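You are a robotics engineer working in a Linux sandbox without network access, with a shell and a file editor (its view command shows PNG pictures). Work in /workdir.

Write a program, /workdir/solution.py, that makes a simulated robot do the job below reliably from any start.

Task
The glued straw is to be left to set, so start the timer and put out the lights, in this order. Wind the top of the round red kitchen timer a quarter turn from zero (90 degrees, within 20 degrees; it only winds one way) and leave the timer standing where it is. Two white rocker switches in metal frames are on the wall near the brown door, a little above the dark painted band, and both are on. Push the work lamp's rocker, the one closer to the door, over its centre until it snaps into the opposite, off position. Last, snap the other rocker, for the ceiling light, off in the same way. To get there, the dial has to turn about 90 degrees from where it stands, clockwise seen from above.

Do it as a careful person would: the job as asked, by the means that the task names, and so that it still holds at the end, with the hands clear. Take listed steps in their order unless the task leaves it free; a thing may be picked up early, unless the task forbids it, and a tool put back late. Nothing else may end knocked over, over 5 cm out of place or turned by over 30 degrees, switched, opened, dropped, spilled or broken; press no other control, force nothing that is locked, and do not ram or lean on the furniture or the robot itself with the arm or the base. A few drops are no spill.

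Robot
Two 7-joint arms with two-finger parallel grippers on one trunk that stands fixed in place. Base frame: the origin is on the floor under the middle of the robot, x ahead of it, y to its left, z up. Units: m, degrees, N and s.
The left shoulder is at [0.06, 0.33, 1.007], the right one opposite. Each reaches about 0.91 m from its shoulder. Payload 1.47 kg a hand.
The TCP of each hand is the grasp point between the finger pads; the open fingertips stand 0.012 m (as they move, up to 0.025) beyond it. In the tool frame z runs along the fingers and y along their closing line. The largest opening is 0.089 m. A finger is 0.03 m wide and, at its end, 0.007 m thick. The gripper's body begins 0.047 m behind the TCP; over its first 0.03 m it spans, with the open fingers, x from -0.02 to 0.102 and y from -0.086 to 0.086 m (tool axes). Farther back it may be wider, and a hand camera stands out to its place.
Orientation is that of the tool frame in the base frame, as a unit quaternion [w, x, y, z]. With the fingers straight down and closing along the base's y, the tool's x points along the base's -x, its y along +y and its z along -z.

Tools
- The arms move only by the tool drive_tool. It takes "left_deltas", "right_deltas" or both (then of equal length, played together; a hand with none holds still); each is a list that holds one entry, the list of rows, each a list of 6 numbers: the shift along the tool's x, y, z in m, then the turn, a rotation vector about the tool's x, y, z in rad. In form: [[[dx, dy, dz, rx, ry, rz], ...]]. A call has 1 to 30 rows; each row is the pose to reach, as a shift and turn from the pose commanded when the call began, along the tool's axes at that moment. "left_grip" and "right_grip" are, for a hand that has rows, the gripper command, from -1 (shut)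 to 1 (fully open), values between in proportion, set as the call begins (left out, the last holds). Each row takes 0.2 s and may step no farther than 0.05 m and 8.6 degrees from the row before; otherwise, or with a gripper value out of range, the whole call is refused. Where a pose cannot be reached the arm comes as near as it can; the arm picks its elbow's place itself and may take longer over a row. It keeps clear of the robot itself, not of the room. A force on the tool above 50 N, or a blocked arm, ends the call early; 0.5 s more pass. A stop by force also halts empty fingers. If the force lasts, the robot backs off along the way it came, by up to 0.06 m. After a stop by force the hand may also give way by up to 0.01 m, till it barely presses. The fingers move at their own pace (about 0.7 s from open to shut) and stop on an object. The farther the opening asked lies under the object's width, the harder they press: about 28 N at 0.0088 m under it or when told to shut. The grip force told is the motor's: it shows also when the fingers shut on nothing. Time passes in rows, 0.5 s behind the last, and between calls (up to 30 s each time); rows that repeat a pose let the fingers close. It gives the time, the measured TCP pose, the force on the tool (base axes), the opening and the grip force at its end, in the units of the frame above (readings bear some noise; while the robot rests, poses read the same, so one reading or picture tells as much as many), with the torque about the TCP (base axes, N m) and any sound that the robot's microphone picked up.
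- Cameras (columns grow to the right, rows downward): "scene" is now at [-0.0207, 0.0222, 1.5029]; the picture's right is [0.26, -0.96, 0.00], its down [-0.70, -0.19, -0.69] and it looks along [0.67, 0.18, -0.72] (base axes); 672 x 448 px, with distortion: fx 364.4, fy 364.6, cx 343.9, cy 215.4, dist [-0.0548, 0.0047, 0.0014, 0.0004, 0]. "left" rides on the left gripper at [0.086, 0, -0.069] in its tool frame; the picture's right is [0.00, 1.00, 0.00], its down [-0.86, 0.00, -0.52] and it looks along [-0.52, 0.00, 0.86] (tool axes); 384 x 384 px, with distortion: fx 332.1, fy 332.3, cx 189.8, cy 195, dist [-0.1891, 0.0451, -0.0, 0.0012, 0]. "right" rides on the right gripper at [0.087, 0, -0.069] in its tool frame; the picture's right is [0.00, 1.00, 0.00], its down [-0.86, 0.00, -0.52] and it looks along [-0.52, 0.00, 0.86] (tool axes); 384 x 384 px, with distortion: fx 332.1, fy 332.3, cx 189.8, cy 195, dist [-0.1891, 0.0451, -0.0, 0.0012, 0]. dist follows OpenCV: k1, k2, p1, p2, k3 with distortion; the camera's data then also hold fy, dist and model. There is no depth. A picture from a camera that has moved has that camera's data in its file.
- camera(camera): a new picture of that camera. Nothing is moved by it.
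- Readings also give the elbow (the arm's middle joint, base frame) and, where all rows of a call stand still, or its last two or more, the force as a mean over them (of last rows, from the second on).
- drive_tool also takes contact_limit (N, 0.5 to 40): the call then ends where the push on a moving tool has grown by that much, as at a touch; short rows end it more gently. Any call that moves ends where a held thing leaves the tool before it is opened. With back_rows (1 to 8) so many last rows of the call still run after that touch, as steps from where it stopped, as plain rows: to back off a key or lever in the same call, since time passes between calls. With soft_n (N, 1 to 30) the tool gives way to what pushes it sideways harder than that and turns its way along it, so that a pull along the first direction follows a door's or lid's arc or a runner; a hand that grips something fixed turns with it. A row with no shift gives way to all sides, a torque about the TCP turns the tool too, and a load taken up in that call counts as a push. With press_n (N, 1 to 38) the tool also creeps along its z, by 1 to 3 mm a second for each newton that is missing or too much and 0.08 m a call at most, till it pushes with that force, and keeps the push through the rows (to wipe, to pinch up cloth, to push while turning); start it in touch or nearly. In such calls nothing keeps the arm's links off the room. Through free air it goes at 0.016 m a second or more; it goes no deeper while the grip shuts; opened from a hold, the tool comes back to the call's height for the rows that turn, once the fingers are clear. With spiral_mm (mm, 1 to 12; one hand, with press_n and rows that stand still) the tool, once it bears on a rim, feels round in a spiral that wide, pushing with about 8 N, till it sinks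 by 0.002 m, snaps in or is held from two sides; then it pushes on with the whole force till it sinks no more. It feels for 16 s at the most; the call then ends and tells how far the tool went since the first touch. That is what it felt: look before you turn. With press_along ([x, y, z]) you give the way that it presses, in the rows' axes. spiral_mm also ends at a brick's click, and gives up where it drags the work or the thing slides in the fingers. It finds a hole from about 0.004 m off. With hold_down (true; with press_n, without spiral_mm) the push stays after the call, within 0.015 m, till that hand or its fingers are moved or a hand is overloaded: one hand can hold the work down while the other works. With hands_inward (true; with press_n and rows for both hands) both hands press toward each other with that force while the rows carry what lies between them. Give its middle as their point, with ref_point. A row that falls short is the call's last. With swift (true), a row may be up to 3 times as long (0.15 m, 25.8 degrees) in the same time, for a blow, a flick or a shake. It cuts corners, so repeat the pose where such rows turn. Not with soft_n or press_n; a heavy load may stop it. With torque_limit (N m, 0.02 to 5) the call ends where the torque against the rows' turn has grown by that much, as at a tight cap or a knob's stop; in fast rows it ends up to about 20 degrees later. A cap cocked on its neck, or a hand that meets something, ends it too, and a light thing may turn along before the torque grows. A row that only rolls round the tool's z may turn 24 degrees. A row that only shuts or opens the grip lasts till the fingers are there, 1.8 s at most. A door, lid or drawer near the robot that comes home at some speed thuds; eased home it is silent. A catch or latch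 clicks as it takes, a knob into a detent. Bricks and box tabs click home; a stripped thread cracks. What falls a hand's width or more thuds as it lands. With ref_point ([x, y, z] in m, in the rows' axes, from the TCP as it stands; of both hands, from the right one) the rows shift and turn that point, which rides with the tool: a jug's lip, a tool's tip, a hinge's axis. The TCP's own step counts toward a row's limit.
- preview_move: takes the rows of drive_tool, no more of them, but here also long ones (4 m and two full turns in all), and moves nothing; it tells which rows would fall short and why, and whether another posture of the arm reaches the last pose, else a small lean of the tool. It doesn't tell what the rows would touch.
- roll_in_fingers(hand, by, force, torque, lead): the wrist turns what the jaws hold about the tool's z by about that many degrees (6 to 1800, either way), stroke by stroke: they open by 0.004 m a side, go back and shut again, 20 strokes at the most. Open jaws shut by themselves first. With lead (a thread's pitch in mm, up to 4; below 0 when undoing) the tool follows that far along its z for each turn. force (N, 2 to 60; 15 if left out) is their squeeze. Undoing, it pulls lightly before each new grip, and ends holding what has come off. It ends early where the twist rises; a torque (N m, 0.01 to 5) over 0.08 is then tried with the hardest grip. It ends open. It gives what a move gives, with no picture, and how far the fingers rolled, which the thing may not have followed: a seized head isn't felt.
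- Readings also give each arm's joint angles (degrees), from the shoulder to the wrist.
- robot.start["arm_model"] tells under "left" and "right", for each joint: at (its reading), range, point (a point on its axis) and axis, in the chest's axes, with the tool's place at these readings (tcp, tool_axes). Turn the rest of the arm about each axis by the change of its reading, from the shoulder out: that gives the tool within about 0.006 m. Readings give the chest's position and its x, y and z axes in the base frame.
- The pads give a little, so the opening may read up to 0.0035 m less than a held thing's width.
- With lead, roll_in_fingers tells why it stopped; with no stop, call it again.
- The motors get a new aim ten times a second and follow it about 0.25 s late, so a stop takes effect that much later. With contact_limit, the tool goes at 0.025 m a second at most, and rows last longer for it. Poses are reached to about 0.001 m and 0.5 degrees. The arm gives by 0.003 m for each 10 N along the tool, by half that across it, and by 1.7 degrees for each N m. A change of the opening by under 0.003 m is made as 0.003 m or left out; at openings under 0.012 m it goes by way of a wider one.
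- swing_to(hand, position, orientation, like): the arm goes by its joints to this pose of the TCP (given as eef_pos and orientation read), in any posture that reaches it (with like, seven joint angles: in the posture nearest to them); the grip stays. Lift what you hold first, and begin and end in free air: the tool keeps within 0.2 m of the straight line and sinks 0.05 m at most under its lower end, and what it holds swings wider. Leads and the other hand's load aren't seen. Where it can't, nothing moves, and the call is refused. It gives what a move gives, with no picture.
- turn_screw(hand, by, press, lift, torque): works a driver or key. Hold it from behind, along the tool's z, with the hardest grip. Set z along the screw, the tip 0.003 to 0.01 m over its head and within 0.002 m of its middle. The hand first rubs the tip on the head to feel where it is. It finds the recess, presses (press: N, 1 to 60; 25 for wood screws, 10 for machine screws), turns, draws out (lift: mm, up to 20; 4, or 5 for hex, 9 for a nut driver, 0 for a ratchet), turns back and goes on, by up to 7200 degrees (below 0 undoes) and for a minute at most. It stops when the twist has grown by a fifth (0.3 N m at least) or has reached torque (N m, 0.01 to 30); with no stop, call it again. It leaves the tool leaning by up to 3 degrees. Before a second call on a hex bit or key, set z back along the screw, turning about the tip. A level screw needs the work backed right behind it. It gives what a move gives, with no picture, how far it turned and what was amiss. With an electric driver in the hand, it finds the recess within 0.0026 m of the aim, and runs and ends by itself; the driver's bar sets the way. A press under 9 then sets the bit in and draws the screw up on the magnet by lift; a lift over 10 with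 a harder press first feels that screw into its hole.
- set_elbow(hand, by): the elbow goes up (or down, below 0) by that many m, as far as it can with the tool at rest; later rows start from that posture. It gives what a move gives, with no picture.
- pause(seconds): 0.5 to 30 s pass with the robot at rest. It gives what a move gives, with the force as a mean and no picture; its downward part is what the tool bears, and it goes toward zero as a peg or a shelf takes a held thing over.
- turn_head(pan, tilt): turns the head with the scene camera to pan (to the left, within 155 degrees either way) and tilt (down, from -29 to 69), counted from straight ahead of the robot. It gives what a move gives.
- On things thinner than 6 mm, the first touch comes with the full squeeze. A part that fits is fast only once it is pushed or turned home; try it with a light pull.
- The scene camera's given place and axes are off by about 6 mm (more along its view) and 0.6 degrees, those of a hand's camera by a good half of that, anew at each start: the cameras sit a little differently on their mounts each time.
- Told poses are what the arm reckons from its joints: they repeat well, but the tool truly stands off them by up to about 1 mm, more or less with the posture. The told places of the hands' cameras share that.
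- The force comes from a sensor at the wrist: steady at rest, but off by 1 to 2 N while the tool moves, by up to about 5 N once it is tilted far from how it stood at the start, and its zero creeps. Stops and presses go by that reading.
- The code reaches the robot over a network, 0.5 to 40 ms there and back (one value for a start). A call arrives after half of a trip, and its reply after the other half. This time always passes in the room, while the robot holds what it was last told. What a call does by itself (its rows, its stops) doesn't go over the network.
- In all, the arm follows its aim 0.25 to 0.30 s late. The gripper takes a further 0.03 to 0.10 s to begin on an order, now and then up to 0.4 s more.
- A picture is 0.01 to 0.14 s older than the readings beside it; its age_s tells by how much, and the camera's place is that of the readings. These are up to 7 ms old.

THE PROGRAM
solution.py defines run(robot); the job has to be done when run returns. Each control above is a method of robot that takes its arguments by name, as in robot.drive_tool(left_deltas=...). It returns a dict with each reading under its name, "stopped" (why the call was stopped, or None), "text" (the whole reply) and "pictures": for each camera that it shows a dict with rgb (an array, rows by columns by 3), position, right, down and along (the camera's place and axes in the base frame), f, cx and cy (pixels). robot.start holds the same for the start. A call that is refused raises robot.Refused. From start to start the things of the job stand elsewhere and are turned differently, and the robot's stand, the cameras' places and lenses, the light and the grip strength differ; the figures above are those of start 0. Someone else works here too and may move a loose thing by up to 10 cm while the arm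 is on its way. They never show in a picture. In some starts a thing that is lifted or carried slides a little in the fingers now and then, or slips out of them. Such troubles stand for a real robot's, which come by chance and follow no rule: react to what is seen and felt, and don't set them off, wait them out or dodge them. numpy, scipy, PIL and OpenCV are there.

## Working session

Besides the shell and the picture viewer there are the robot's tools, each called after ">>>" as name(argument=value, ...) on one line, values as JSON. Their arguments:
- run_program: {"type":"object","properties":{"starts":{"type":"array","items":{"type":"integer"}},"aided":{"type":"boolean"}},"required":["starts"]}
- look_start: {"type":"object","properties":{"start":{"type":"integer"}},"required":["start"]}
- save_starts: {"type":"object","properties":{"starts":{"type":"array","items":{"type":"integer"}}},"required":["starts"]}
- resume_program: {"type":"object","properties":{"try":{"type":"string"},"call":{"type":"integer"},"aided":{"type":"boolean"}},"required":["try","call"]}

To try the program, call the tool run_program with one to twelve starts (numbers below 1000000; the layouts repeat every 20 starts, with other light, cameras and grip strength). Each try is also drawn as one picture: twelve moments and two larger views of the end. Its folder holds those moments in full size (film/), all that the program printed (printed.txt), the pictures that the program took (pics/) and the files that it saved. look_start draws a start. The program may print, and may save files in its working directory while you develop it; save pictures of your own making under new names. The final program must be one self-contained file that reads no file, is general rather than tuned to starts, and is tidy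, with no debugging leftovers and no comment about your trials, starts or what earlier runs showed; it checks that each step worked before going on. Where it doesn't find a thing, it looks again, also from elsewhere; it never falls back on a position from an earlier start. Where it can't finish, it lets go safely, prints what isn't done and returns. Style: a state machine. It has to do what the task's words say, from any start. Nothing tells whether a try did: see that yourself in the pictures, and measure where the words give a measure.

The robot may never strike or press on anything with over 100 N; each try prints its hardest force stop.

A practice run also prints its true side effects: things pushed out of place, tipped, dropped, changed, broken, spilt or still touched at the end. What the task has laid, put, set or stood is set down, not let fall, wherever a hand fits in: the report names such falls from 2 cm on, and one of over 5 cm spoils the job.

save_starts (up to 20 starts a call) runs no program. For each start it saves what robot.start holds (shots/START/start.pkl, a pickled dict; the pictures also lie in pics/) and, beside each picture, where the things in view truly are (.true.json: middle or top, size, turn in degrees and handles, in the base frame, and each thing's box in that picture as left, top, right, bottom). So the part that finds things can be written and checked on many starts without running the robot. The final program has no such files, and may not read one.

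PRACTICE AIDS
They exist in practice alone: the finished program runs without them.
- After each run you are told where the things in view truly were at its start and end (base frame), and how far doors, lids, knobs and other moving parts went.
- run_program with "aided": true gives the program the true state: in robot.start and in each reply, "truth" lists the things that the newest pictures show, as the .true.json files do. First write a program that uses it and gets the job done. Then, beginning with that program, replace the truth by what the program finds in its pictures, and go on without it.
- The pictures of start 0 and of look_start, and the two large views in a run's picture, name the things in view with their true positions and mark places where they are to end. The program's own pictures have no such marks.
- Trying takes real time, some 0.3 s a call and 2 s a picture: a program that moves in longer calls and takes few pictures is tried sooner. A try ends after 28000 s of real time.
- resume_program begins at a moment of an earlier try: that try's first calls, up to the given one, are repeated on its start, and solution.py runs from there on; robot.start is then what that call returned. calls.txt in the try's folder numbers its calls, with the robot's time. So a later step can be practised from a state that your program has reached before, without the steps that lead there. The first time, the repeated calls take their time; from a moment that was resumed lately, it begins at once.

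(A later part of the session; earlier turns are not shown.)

View /workdir/dev/m0.png

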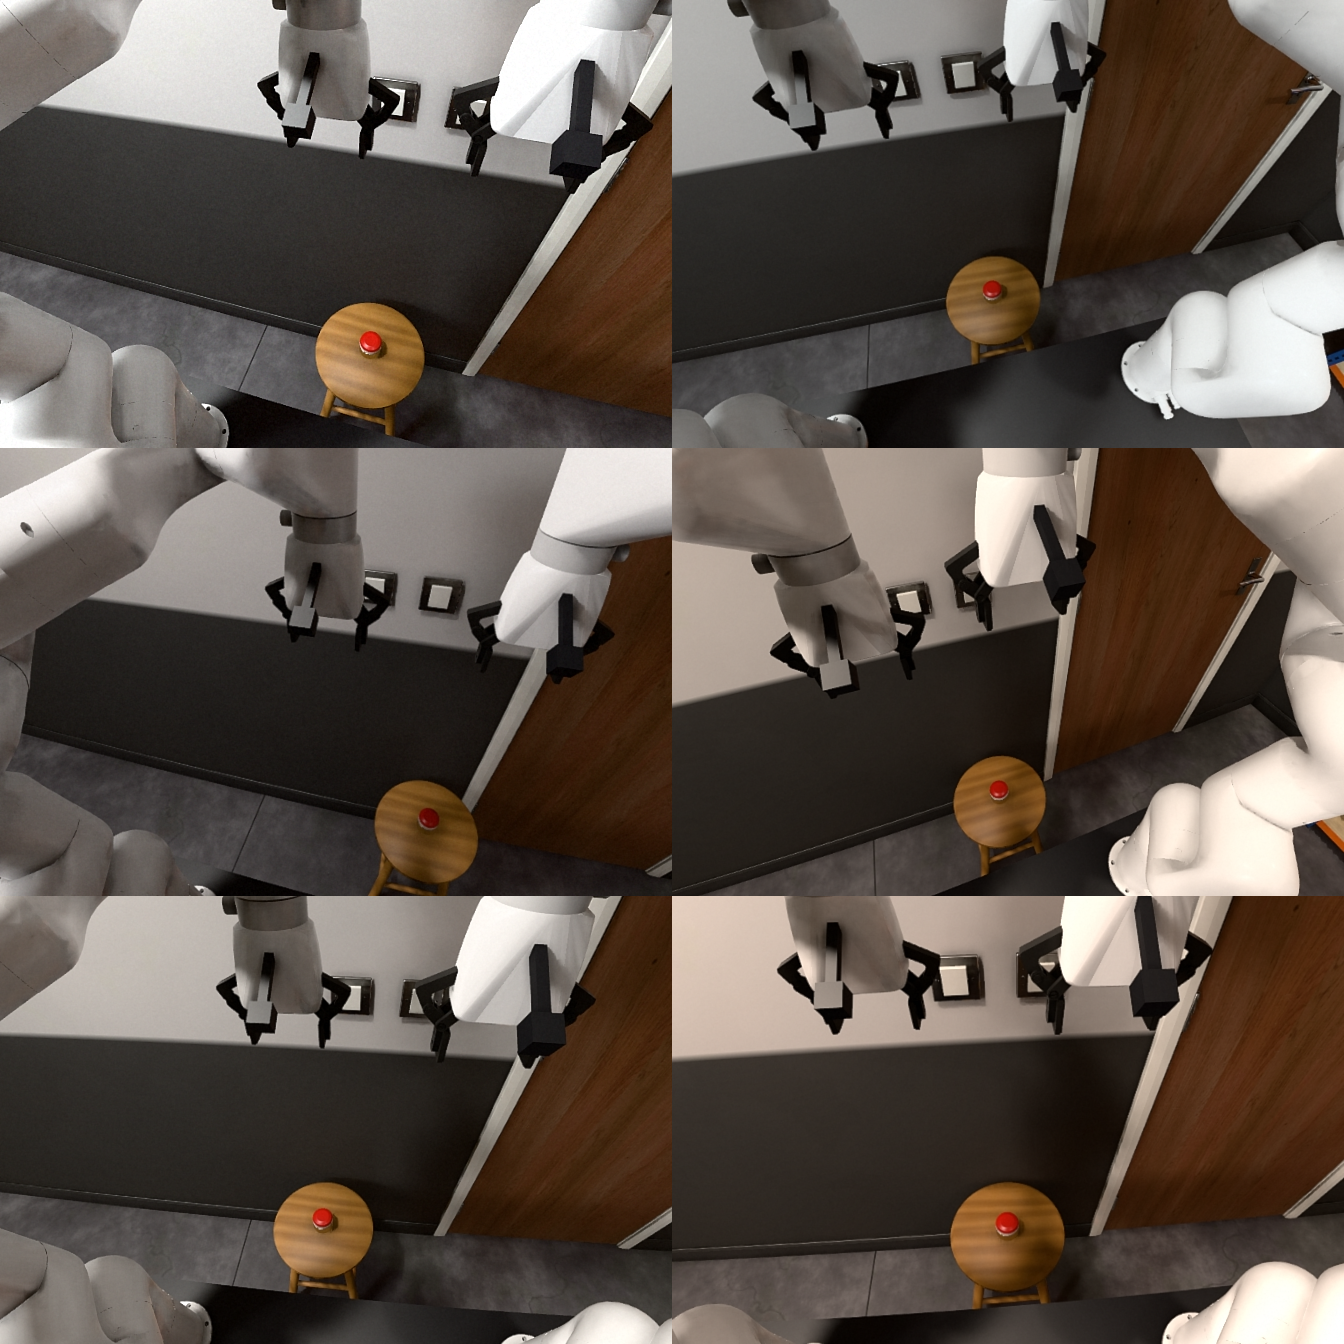

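View /workdir/dev/m1.png

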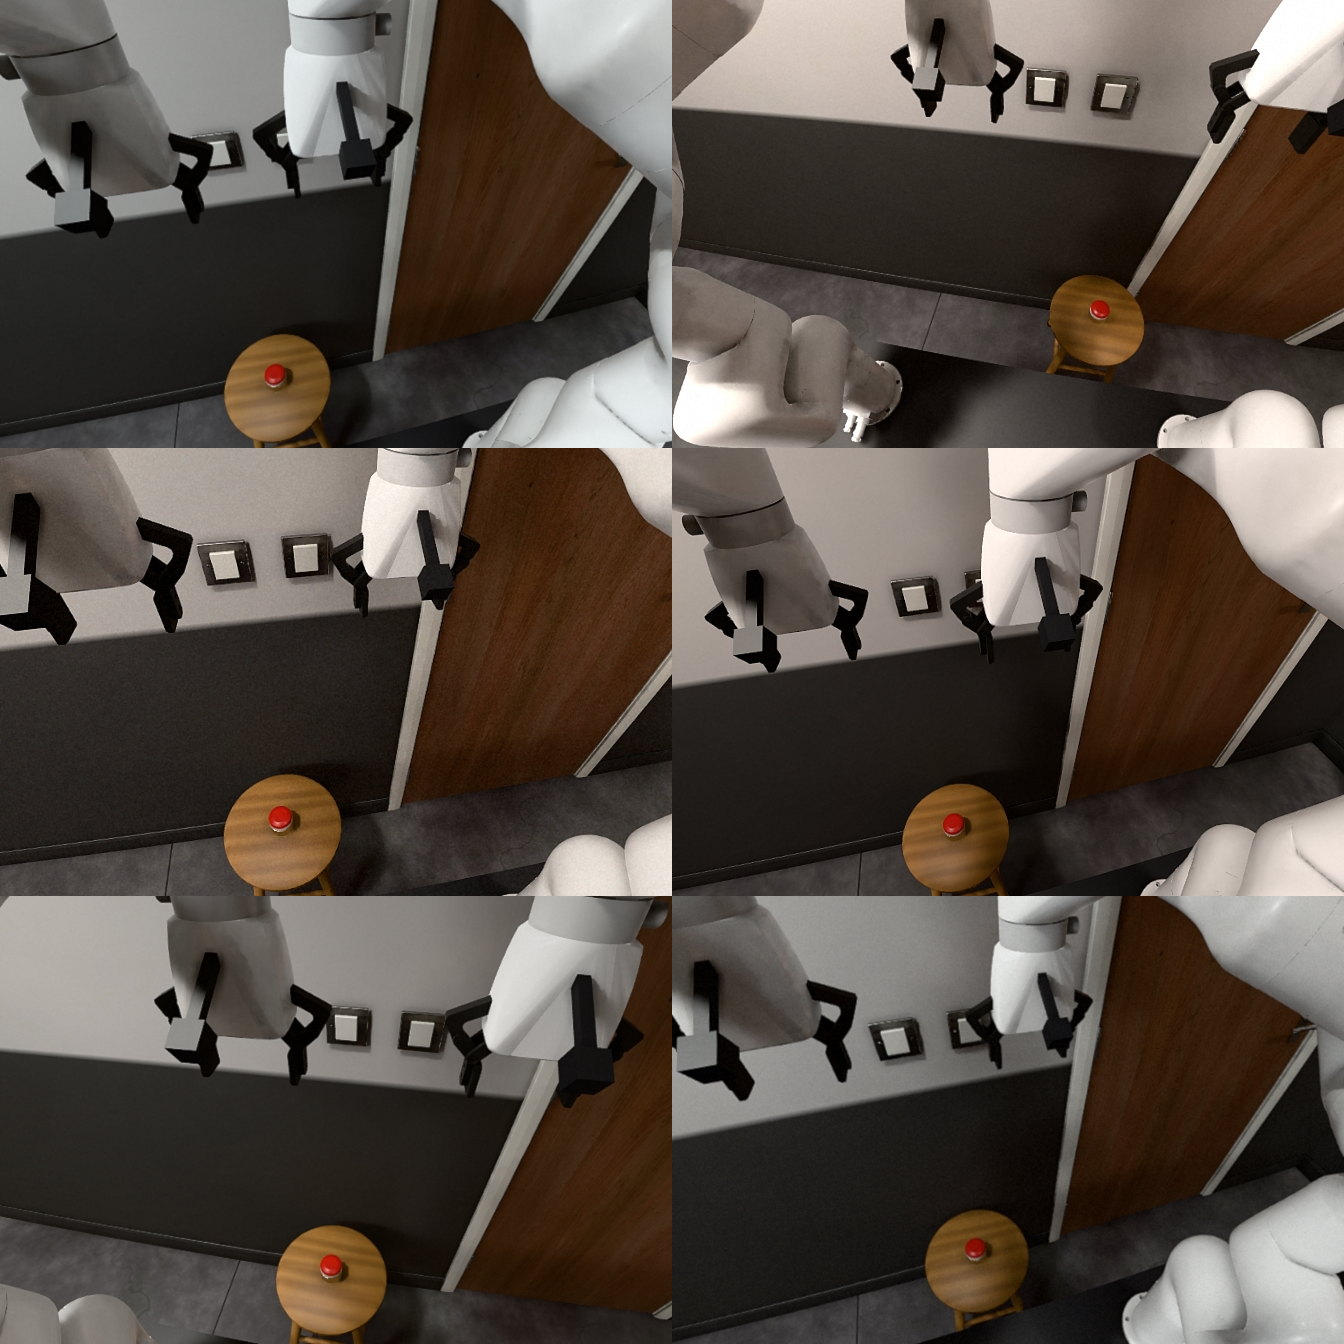

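View /workdir/dev/m2.png

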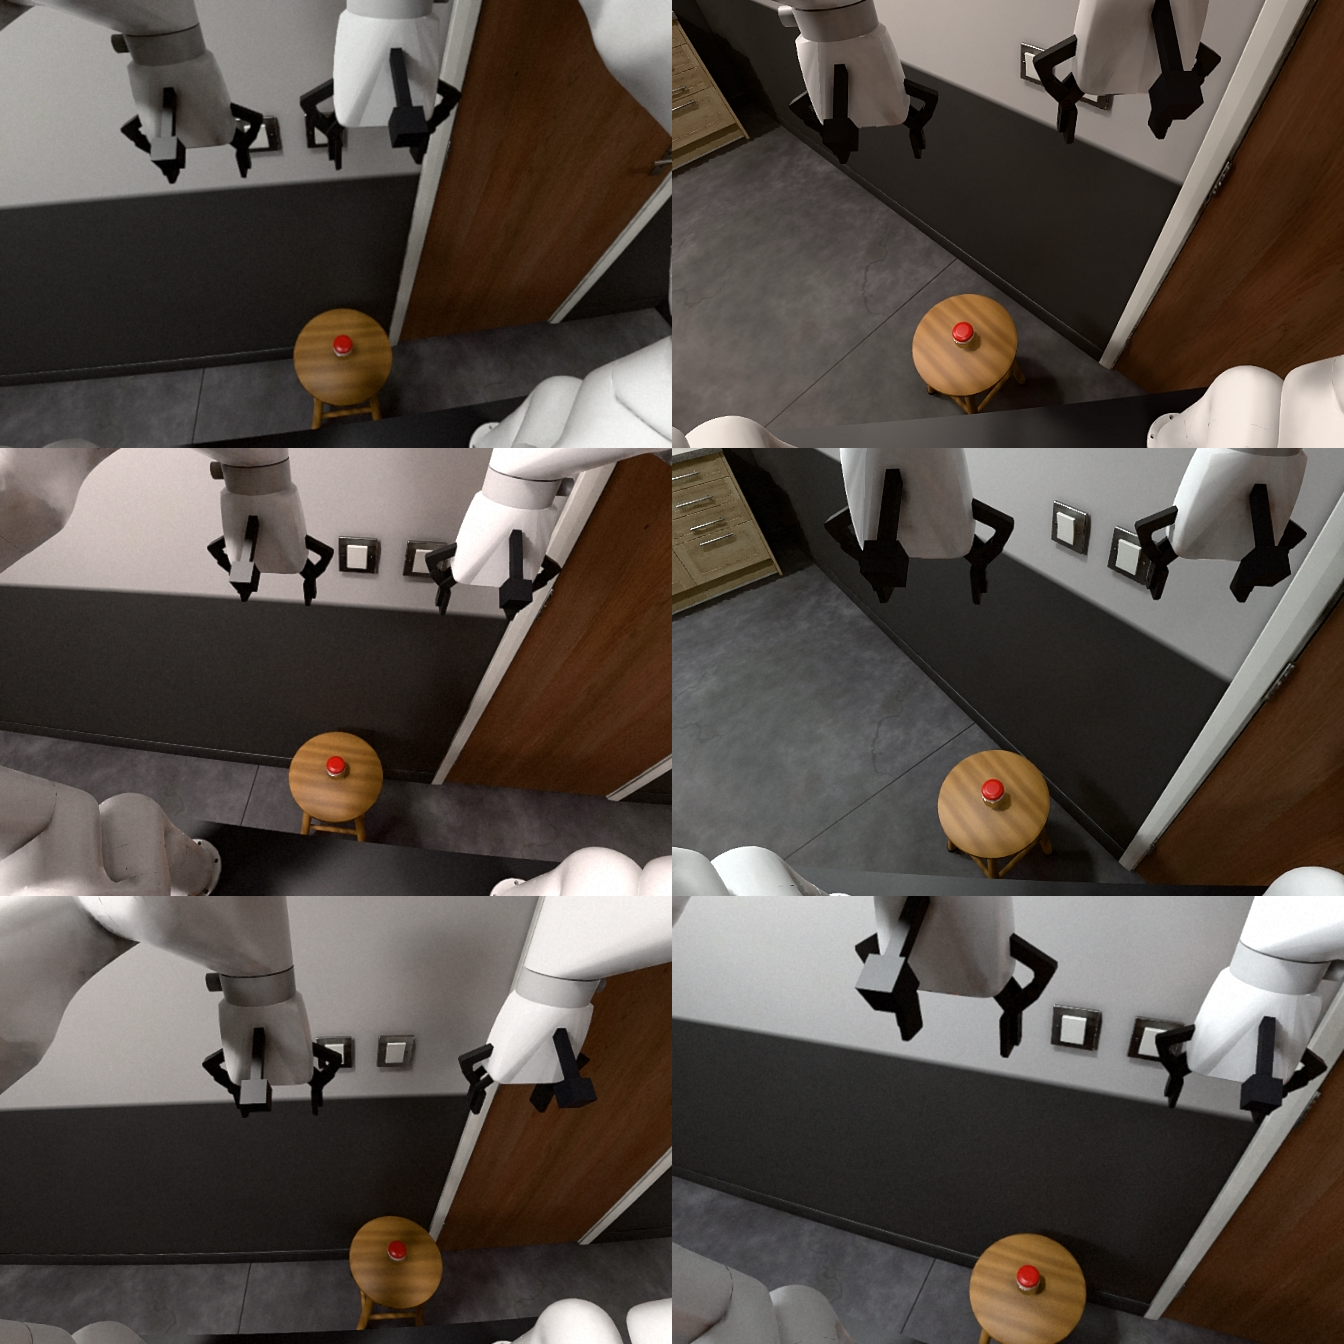

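View /workdir/dev/m3.png

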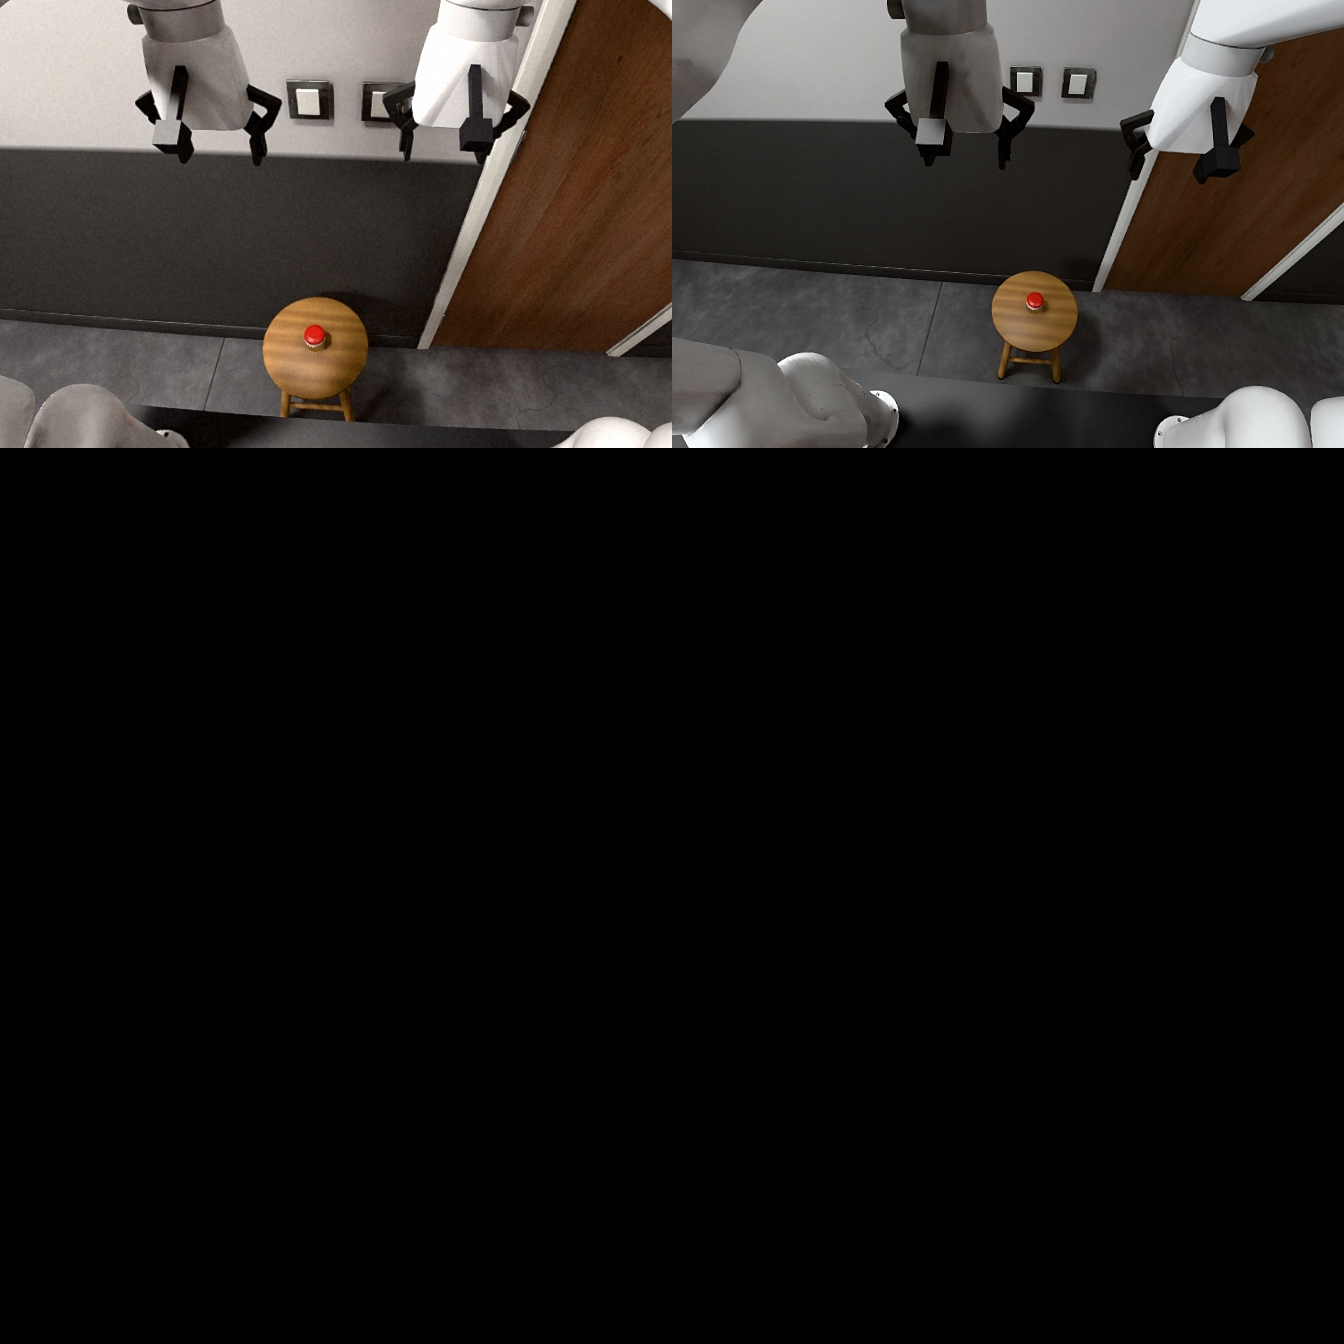

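```bash
cd /workdir; python3 -c "
import pickle, json, numpy as np, cv2
from PIL import Image
rows=[]
for i in [8,15,17,18]:
    d=pickle.load(open(f'shots/{i}/start.pkl','rb'))
    T=json.load(open(f'shots/{i}/pics/000_scene.true.json'))['things']
    r=[]
    for t in T:
        b=t['box']; cx=(b[0]+b[2])//2; cy=(b[1]+b[3])//2
        r.append(cv2.resize(d['pictures']['scene']['rgb'][cy-32:cy+32,cx-32:cx+32],None,fx=5,fy=5,interpolation=cv2.INTER_CUBIC))
    rows.append(np.vstack(r))
Image.fromarray(np.hstack(rows)).save('dev/z.png')
"
```

```text
(no output)
```

View /workdir/dev/z.png

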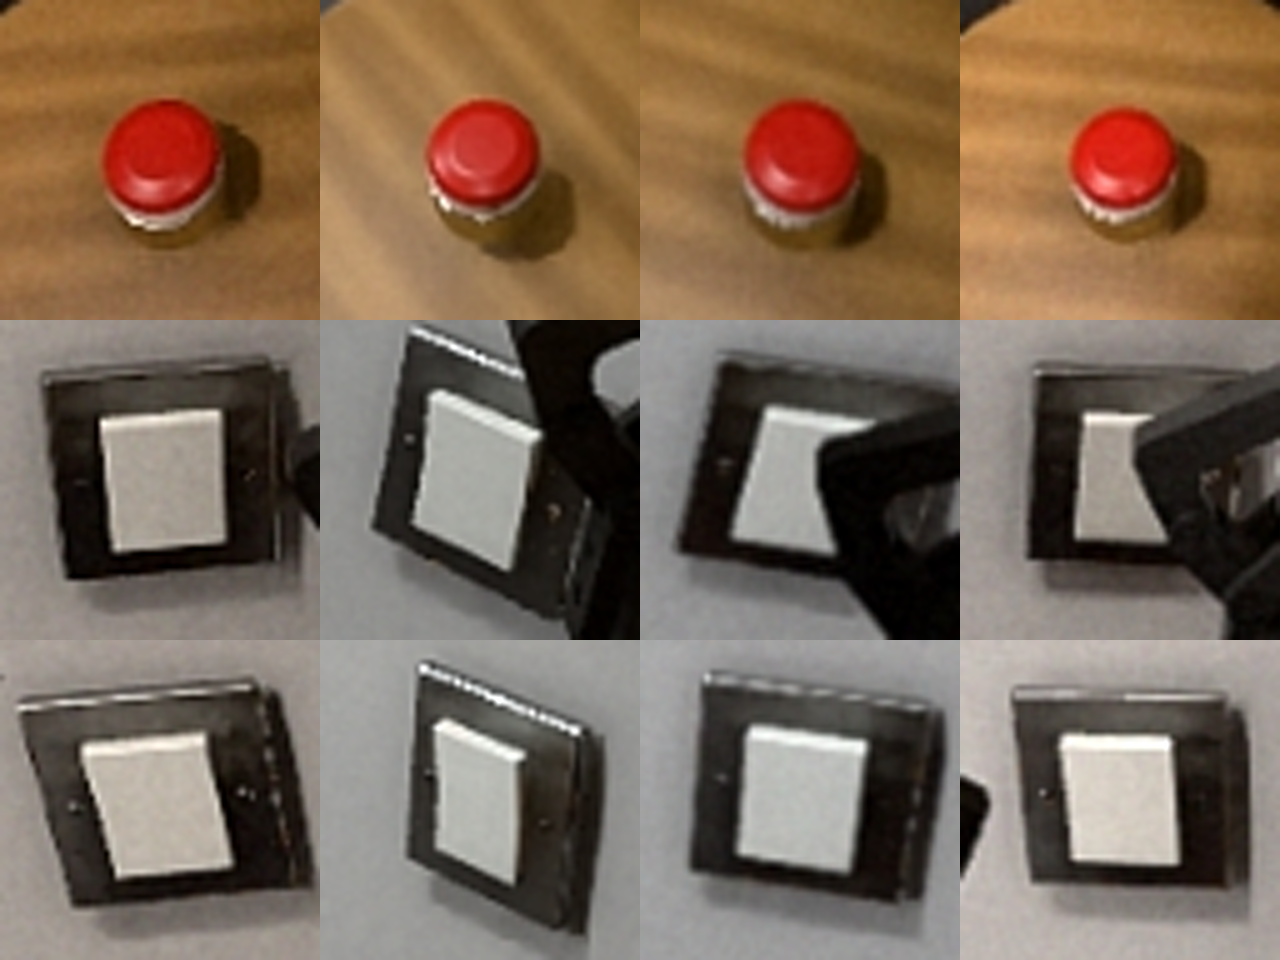

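```bash
cd /workdir; cat > dev/base.py <<'EOF'
import numpy as np, cv2, pickle
from scipy.spatial.transform import Rotation as Rot

def quat_to_R(q): return Rot.from_quat([q[1],q[2],q[3],q[0]]).as_matrix()
def R_to_quat(R):
    x,y,z,w=Rot.from_matrix(R).as_quat(); return [float(w),float(x),float(y),float(z)]
DOWN=np.diag([-1.,1,-1])
def Rz(d): return Rot.from_euler('z',d,degrees=True).as_matrix()
def Ry(d): return Rot.from_euler('y',d,degrees=True).as_matrix()
class Rig:
    def __init__(s,robot):
        s.robot=robot; s.last=dict(robot.start); s.n=0
    def call(s,name,**kw):
        r=getattr(s.robot,name)(**kw); s.last.update(r); return r
    def pose(s,h): return np.array(s.last[h+'_eef_pos']),quat_to_R(s.last[h+'_orientation'])
    def rows(s,h,p,R,step=0.04,turn=7.5):
        p0,R0=s.pose(h)
        d=R0.T@(np.array(p)-p0); w=Rot.from_matrix(R0.T@R).as_rotvec()
        n=int(max(1,np.ceil(np.linalg.norm(d)/step),np.ceil(np.degrees(np.linalg.norm(w))/turn)))
        return [[float(v) for v in np.r_[d,w]*(k/n)] for k in range(1,n+1)]
    def move(s,h,p,R,grip=None,step=0.04,turn=7.5,hold=0,**kw):
        rows=s.rows(h,p,R,step,turn); rows+= [rows[-1]]*hold
        a={h+'_deltas':[rows]}
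        if grip is not None: a[h+'_grip']=grip
        r=s.call('drive_tool',**a,**kw)
        print('move',h,np.round(p,4),'->',r[h+'_eef_pos'],r[h+'_joint angles'],r[h+'_wrist_force'],r[h+'_ft_torque'],r[h+'_opening'],r['stopped'],r['t'])
        return r
    def snap(s,c,tag=''):
        r=s.call('camera',camera=c)
        s.n+=1
        pickle.dump(dict(pic=r['pictures'][c],truth=r.get('truth')),open(f'snap_{s.n:02d}_{c}_{tag}.pkl','wb'))
        return r['pictures'][c]
EOF
cat dev/base.py > solution.py; cat >> solution.py <<'EOF'
def run(robot):
    g=Rig(robot)
    print(robot.start['truth'])
    T=robot.start['truth']
    T={t['name']:t for t in (T['things'] if isinstance(T,dict) else T)}
    d=np.array(T['dial']['centre'])
    r=g.move('right',[0.32,-0.36,1.15],DOWN)
    print(r['text']); print(r.keys(), r['pictures'].keys())
    r=g.move('left',d+[0,0,0.30],DOWN)
    g.snap('left'); g.snap('scene')
    r=g.call('turn_head',pan=0,tilt=30); print(r['text'], r['pictures'].keys())
    g.snap('scene')
    g.move('left',d+[0,0,0.12],DOWN); g.snap('left')
    g.move('left',d+[0,0,0.05],DOWN); g.snap('left')
    r=g.call('preview_move',left_deltas=[[[0,0,0.05,0,0,0],[0,0,0.05,0,0,1.57]]]); print(r)
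    r=g.call('preview_move',left_deltas=[[[0,0,0.05,0,0,0],[0,0,0.05,0,0,-1.57]]]); print(r)
    g.move('left',d+[0.03,0,0.05],DOWN); g.snap('left')
    g.snap('scene')
    g.move('left',[0.36,0.3,1.0],DOWN)
    s=np.array(T['work lamp switch rocker']['centre'])
    F=Ry(-75)@DOWN
    g.move('right',s+[-0.15,0,0.02],F,grip=-1); g.snap('right'); g.snap('scene')
    g.move('right',s+[-0.06,0,0.02],F); g.snap('right'); g.snap('scene')
    g.move('right',s+[-0.06,0,0.02],Ry(-90)@DOWN); g.snap('right'); g.snap('scene')
EOF
```

```text
(no output)
```

>>> run_program(starts=[0], aided=true)

```text
start 0: the program ran to its end; ended at 18 s after 25 calls; force stops 0; side effects: none; picture: runs/002_start0/film.png
truly, at the start (base frame, m): dial middle [0.44, 0.067, 0.511], turned to 0.0 degrees (shut 0.0, open 355.0); work lamp switch rocker middle [0.636, -0.05, 1.143], turned to 7.0 degrees (shut -7.0, open 7.0); ceiling light switch rocker middle [0.636, 0.1, 1.143], turned to 7.0 degrees (shut -7.0, open 7.0)
truly, at the end (base frame, m): dial middle [0.44, 0.067, 0.511], turned to 0.0 degrees (shut 0.0, open 355.0); work lamp switch rocker middle [0.636, -0.05, 1.143], turned to 7.0 degrees (shut -7.0, open 7.0); ceiling light switch rocker middle [0.636, 0.1, 1.143], turned to 7.0 degrees (shut -7.0, open 7.0)
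truly, parts that move: dial turns from 0 (shut) to 355 (open) degrees: 0 at the start, 0 to 0 on the way, 0 at the end; work lamp switch rocker turns from -7 (shut) to 7 (open) degrees: 7 at the start, 7 to 7 on the way, 7 at the end; ceiling light switch rocker turns from -7 (shut) to 7 (open) degrees: 7 at the start, 7 to 7 on the way, 7 at the end
h rocker', 'centre': [0.636, -0.05, 1.143], 'handles': [[0.636, -0.05, 1.123]], 'moves': 'turns', 'axis': [0.0, -1.0, 0.0], 'pivot': [0.637, -0.05, 1.143], 'now': 7.0, 'shut_open': [-7.0, 7.0]}, {'name': 'ceiling light switch rocker', 'centre': [0.636, 0.1, 1.143], 'handles': [[0.636, 0.1, 1.123]], 'moves': 'turns', 'axis': [0.0, -1.0, 0.0], 'pivot': [0.637, 0.1, 1.143], 'now': 7.0, 'shut_open': [-7.0, 7.0]}, {'name': 'kitchen timer', 'centre': [0.44, 0.067, 0.48], 'size': [0.062, 0.062, 0.034], 'yaw': 90.0, 'tilt': 0, 'foot_top_z': [0.463, 0.497]}, {'name': 'oak stool', 'centre': [0.44, 0.067, 0.231], 'size': [0.32, 0.32, 0.465], 'yaw': 90.0, 'tilt': 0, 'foot_top_z': [-0.002, 0.463]}], 'pictures': {}}
{'stopped': None, 'text': 'every row is in reach', 'every row is in reach': '', 'truth': [{'name': 'dial', 'centre': [0.44, 0.067, 0.511], 'moves': 'turns', 'axis': [0.0, 0.0, -1.0], 'pivot': [0.44, 0.067, 0.502], 'now': 0.0, 'shut_open': [0.0, 355.0]}, {'name': 'work lamp switch rocker', 'centre': [0.636, -0.05, 1.143], 'handles': [[0.636, -0.05, 1.123]], 'moves': 'turns', 'axis': [0.0, -1.0, 0.0], 'pivot': [0.637, -0.05, 1.143], 'now': 7.0, 'shut_open': [-7.0, 7.0]}, {'name': 'ceiling light switch rocker', 'centre': [0.636, 0.1, 1.143], 'handles': [[0.636, 0.1, 1.123]], 'moves': 'turns', 'axis': [0.0, -1.0, 0.0], 'pivot': [0.637, 0.1, 1.143], 'now': 7.0, 'shut_open': [-7.0, 7.0]}, {'name': 'kitchen timer', 'centre': [0.44,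 0.067, 0.48], 'size': [0.062, 0.062, 0.034], 'yaw': 90.0, 'tilt': 0, 'foot_top_z': [0.463, 0.497]}, {'name': 'oak stool', 'centre': [0.44, 0.067, 0.231], 'size': [0.32, 0.32, 0.465], 'yaw': 90.0, 'tilt': 0, 'foot_top_z': [-0.002, 0.463]}], 'pictures': {}}
move left [0.47  0.067 0.561] -> [0.4687, 0.0671, 0.5608] [37.3, 55.6, -3.0, 113.6, 12.8, 11.2, -157.0] [0.3, -0.3, 0.0] [0.02, 0.06, -0.01] 0.0889 None 9.4
move left [0.36 0.3  1.  ] -> [0.3584, 0.3017, 0.9995] [23.6, -36.7, -14.7, 142.9, -9.0, 72.9, -165.7] [0.6, -0.3, 0.6] [0.05, 0.08, 0.0] 0.0889 None 12.7
move right [ 0.486 -0.05   1.163] -> [0.4841, -0.049, 1.1624] [3.7, -29.1, 33.5, 134.7, -77.3, 27.0, -78.1] [-0.2, -0.4, 0.0] [0.01, -0.03, 0.08] 0.0 None 15.4
move right [ 0.576 -0.05   1.163] -> [0.5774, -0.0508, 1.1635] [-4.1, -11.7, 35.8, 121.1, -91.6, 27.8, -71.9] [0.0, -0.6, -0.1] [0.02, -0.01, 0.11] 0.0 None 16.7
move right [ 0.576 -0.05   1.163] -> [0.5755, -0.0497, 1.1627] [-4.1, -10.9, 40.3, 125.6, -118.4, 40.9, -46.1] [0.1, -0.7, -0.5] [0.01, -0.08, 0.12] 0.0 None 17.7
```

```bash
cd /workdir; ls runs/002_start0 runs/002_start0/*/; cut -c1-900 runs/002_start0/printed.txt
```

```text
runs/002_start0:
calls.txt
film
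film.png
pics
printed.txt
snap_01_left_.pkl
snap_02_scene_.pkl
snap_03_scene_.pkl
snap_04_left_.pkl
snap_05_left_.pkl
snap_06_left_.pkl
snap_07_scene_.pkl
snap_08_right_.pkl
snap_09_scene_.pkl
snap_10_right_.pkl
snap_11_scene_.pkl
snap_12_right_.pkl
snap_13_scene_.pkl
solution.py

runs/002_start0/film/:
00_0s.png
01_5s.png
02_5s.png
03_6s.png
04_9s.png
05_15s.png
06_15s.png
07_15s.png
08_17s.png
09_18s.png
10_18s.png
11_18s.png

runs/002_start0/pics/:
000_left.json
000_left.png
000_right.json
000_right.png
000_scene.json
000_scene.png
003_left.json
003_left.png
004_scene.json
004_scene.png
006_scene.json
006_scene.png
008_left.json
008_left.png
010_left.json
010_left.png
014_left.json
014_left.png
015_scene.json
015_scene.png
019_right.json
019_right.png
020_scene.json
020_scene.png
022_right.json
022_right.png
023_scene.json
023_scene.png
025_right.json
025_right.png
026_scene.json
026_scene.png
[{'name': 'dial', 'centre': [0.44, 0.067, 0.511], 'moves': 'turns', 'axis': [0.0, 0.0, -1.0], 'pivot': [0.44, 0.067, 0.502], 'now': 0.0, 'shut_open': [0.0, 355.0]}, {'name': 'work lamp switch rocker', 'centre': [0.636, -0.05, 1.143], 'handles': [[0.636, -0.05, 1.123]], 'moves': 'turns', 'axis': [0.0, -1.0, 0.0], 'pivot': [0.637, -0.05, 1.143], 'now': 7.0, 'shut_open': [-7.0, 7.0]}, {'name': 'ceiling light switch rocker', 'centre': [0.636, 0.1, 1.143], 'handles': [[0.636, 0.1, 1.123]], 'moves': 'turns', 'axis': [0.0, -1.0, 0.0], 'pivot': [0.637, 0.1, 1.143], 'now': 7.0, 'shut_open': [-7.0, 7.0]}]
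move right [ 0.32 -0.36  1.15] -> [0.3198, -0.36, 1.1492] [37.0, -44.6, -23.5, 119.1, -16.3, 102.5, -163.6] [0.0, 0.4, 0.0] [-0.04, 0.0, -0.01] 0.0889 None 2.1
t: 2.1
left_eef_pos: [0.3627, 0.1487, 1.2265]
left_orientation: [0.0, 0.0, 1.0, 0.0]
left_wrist_force: [0.2, 0.2, -0.2]
left_ft_torque: [-0.01, 0.03, 0.01]
left_opening: 0.0889
left_finger_force: 0.0
left_joint angles: [55.4, -17.1, -17.9, 89.7, -5.4, 106.6, -143.3]
left_elbow: [0.0509, 0.3711, 1.3018]
right_eef_pos: [0.3198, -0.36, 1.1492]
right_orientation: [-0.002, 0.002, 1.0, 0.003]
right_wrist_force: [0.0, 0.4, 0.0]
right_ft_torque: [-0.04, 0.0, -0.01]
right_opening: 0.0889
right_finger_force: 0.1
right_joint angles: [37.0, -44.6, -23.5, 119.1, -16.3, 102.5, -163.6]
right_elbow: [-0.0638, -0.45, 1.249]
right joints allow a turn about the tool's z of: [360.0, -80.0]
chest position: [0.0, 0.0001, 1.0071]
chest axes: [[1.0, 0.0, -0.0001], [0.0, 1.0, -0.0002], [0.0001, 0.0002, 1.0]]
head pan, tilt: [15.3, 46.3]
dict_keys(['stopped', 'text', 't', 'left_eef_pos', 'left_orientation', 'left_wrist_force', 'left_ft_torque', 'left_opening', 'left_finger_force', 'left_joint angles', 'left_elbow', 'right_eef_pos', 'right_orientation', 'right_wrist_force', 'right_ft_torque', 'right_opening', 'right_finger_force', 'right_joint angles', 'right_elbow', "right joints allow a turn about the tool's z of", 'chest position', 'chest axes', 'head pan, tilt', 'truth', 'pictures']) dict_keys([])
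move left [0.44  0.067 0.811] -> [0.44, 0.0674, 0.8116] [51.7, 13.2, -17.1, 129.5, 6.3, 38.2, -149.9] [0.5, -0.4, 0.2] [0.06, 0.06, 0.0] 0.0889 None 4.9
t: 6.1
left_eef_pos: [0.4397, 0.0667, 0.8108]
left_orientation: [0.0, 0.0, 1.0, 0.0]
left_wrist_force: [0.4, -0.2, -0.1]
left_ft_torque: [0.03, 0.05, 0.0]
left_opening: 0.0889
left_finger_force: 0.2
left_joint angles: [51.7, 13.3, -17.0, 129.6, 6.3, 37.9, -149.8]
left_elbow: [0.1439, 0.2481, 1.2813]
right_eef_pos: [0.3198, -0.3598, 1.1497]
right_orientation: [-0.001, 0.002, 1.0, 0.002]
right_wrist_force: [-0.3, -0.3, 0.0]
right_ft_torque: [0.05, -0.04, -0.01]
right_opening: 0.0889
right_finger_force: 0.1
right_joint angles: [36.9, -44.6, -23.3, 119.1, -16.3, 102.6, -163.6]
right_elbow: [-0.064, -0.4498, 1.25]
chest position: [0.0, -0.0001, 1.0071]
chest axes: [[1.0, 0.0, 0.0], [0.0, 1.0, 0.0], [0.0, 0.0, 1.0]]
head pan, tilt: [0.0, 30.0] dict_keys([])
move left [0.44  0.067 0.631] -> [0.4399, 0.0664, 0.6313] [42.5, 41.4, -5.7, 125.2, 15.3, 14.1, -156.6] [0.2, -0.5, 0.1] [0.05, 0.03, 0.0] 0.0889 None 7.7
move left [0.44  0.067 0.561] -> [0.4405, 0.0671, 0.561] [39.1, 53.9, -2.3, 118.8, 14.4, 7.6, -156.6] [-0.3, -0.2, 0.3] [0.01, -0.05, 0.0] 0.0889 None 8.6
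{'stopped': None, 'text': 'left hand would fall short: row 2 (row 2: joint 7 at its end (1 is at the shoulder); short by 0.002 m and 4.0 degrees; another posture of the arm reaches the last pose)', 'left hand would fall short': 'row 2 (row 2: joint 7 at its end (1 is at the shoulder); short by 0.002 m and 4.0 degrees; another posture of the arm reaches the last pose)', 'truth': [{'name': 'dial', 'centre': [0.44, 0.067, 0.511], 'moves': 'turns', 'axis': [0.0, 0.0, -1.0], 'pivot': [0.44, 0.067, 0.502], 'now': 0.0, 'shut_open': [0.0, 355.0]}, {'name': 'work lamp switch rocker', 'centre': [0.636, -0.05, 1.143], 'handles': [[0.636, -0.05, 1.123]], 'moves': 'turns', 'axis': [0.0, -1.0, 0.0], 'pivot': [0.637, -0.05, 1.143], 'now': 7.0, 'shut_open': [-7.0, 7.0]}, {'name': 'ceiling light switch rocker', 'centre': [0.636, 0.1, 1.143], 'handles': [[0.636, 0.1, 1.123]], 'moves': 'turns', 'axis': [0.
{'stopped': None, 'text': 'every row is in reach', 'every row is in reach': '', 'truth': [{'name': 'dial', 'centre': [0.44, 0.067, 0.511], 'moves': 'turns', 'axis': [0.0, 0.0, -1.0], 'pivot': [0.44, 0.067, 0.502], 'now': 0.0, 'shut_open': [0.0, 355.0]}, {'name': 'work lamp switch rocker', 'centre': [0.636, -0.05, 1.143], 'handles': [[0.636, -0.05, 1.123]], 'moves': 'turns', 'axis': [0.0, -1.0, 0.0], 'pivot': [0.637, -0.05, 1.143], 'now': 7.0, 'shut_open': [-7.0, 7.0]}, {'name': 'ceiling light switch rocker', 'centre': [0.636, 0.1, 1.143], 'handles': [[0.636, 0.1, 1.123]], 'moves': 'turns', 'axis': [0.0, -1.0, 0.0], 'pivot': [0.637, 0.1, 1.143], 'now': 7.0, 'shut_open': [-7.0, 7.0]}, {'name': 'kitchen timer', 'centre': [0.44, 0.067, 0.48], 'size': [0.062, 0.062, 0.034], 'yaw': 90.0, 'tilt': 0, 'foot_top_z': [0.463, 0.497]}, {'name': 'oak stool', 'centre': [0.44, 0.067, 0.231], 'size': [0.
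move left [0.47  0.067 0.561] -> [0.4687, 0.0671, 0.5608] [37.3, 55.6, -3.0, 113.6, 12.8, 11.2, -157.0] [0.3, -0.3, 0.0] [0.02, 0.06, -0.01] 0.0889 None 9.4
move left [0.36 0.3  1.  ] -> [0.3584, 0.3017, 0.9995] [23.6, -36.7, -14.7, 142.9, -9.0, 72.9, -165.7] [0.6, -0.3, 0.6] [0.05, 0.08, 0.0] 0.0889 None 12.7
move right [ 0.486 -0.05   1.163] -> [0.4841, -0.049, 1.1624] [3.7, -29.1, 33.5, 134.7, -77.3, 27.0, -78.1] [-0.2, -0.4, 0.0] [0.01, -0.03, 0.08] 0.0 None 15.4
move right [ 0.576 -0.05   1.163] -> [0.5774, -0.0508, 1.1635] [-4.1, -11.7, 35.8, 121.1, -91.6, 27.8, -71.9] [0.0, -0.6, -0.1] [0.02, -0.01, 0.11] 0.0 None 16.7
move right [ 0.576 -0.05   1.163] -> [0.5755, -0.0497, 1.1627] [-4.1, -10.9, 40.3, 125.6, -118.4, 40.9, -46.1] [0.1, -0.7, -0.5] [0.01, -0.08, 0.12] 0.0 None 17.7
```

View /workdir/runs/002_start0/film.png

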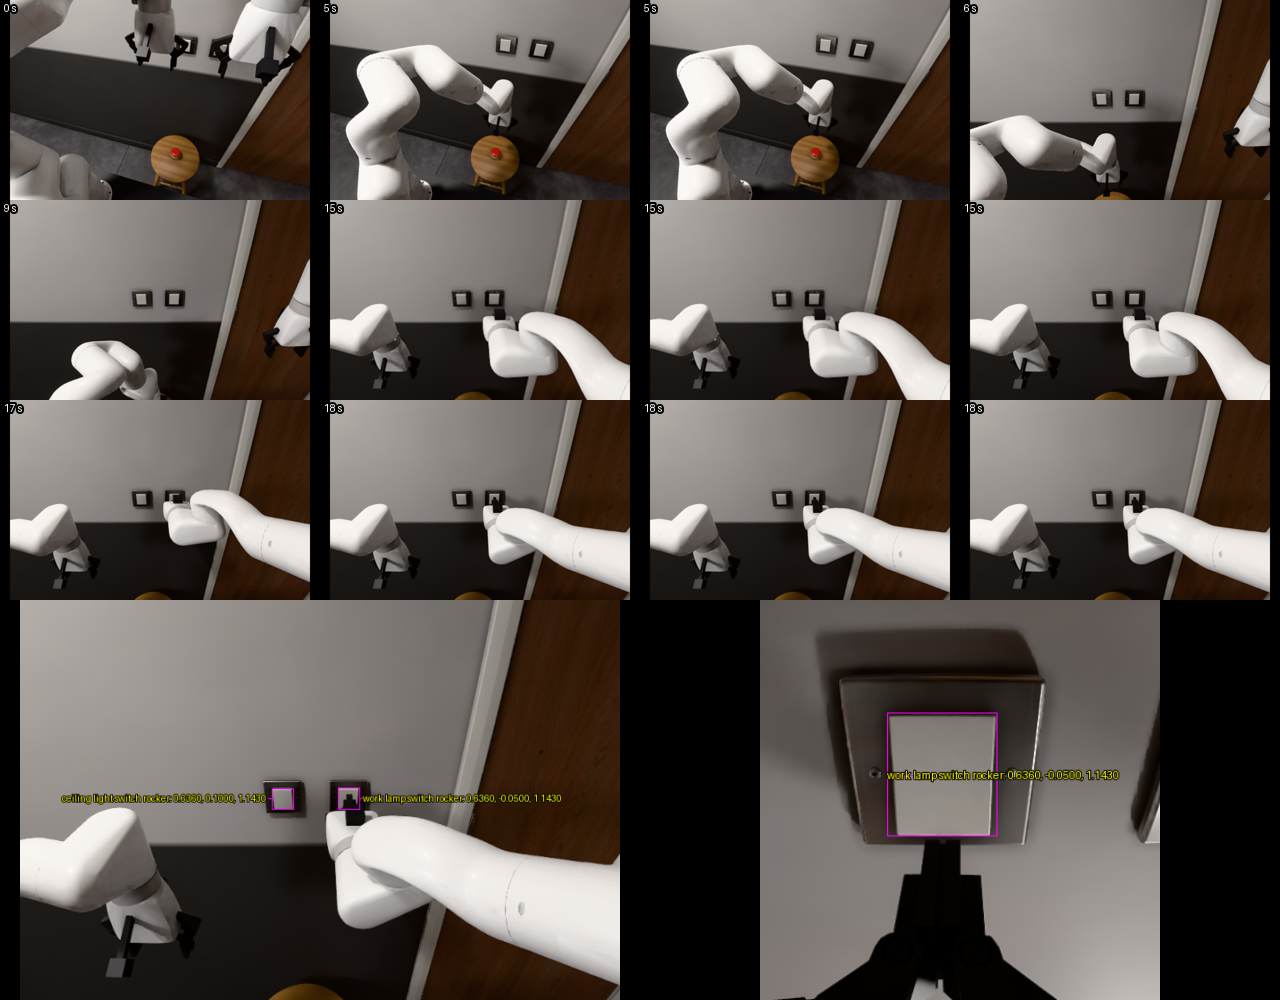

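```bash
cd /workdir; cat > dev/mont.py <<'EOF'
import sys, numpy as np, cv2
out=sys.argv[1]; cols=int(sys.argv[2]); sc=float(sys.argv[3]); fs=sys.argv[4:]
ims=[cv2.imread(f) for f in fs]
H=max(i.shape[0] for i in ims); W=max(i.shape[1] for i in ims)
o=[]
for f,i in zip(fs,ims):
    c=np.zeros((H,W,3),np.uint8); c[:i.shape[0],:i.shape[1]]=i
    c=cv2.resize(c,None,fx=sc,fy=sc,interpolation=cv2.INTER_AREA if sc<1 else cv2.INTER_CUBIC)
    p=f.split('/'); cv2.putText(c,(p[1] if len(p)>2 else '')+' '+p[-1][:-4],(2,12),0,0.4,(0,255,255),1)
    o.append(c)
while len(o)%cols: o.append(o[0]*0)
cv2.imwrite(out,np.vstack([np.hstack(o[k:k+cols]) for k in range(0,len(o),cols)]))
EOF
P=runs/002_start0/pics; python3 dev/mont.py dev/z.png 4 1 $P/003_left.png $P/008_left.png $P/010_left.png $P/014_left.png $P/019_right.png $P/022_right.png $P/025_right.png
```

```text
(no output)
```

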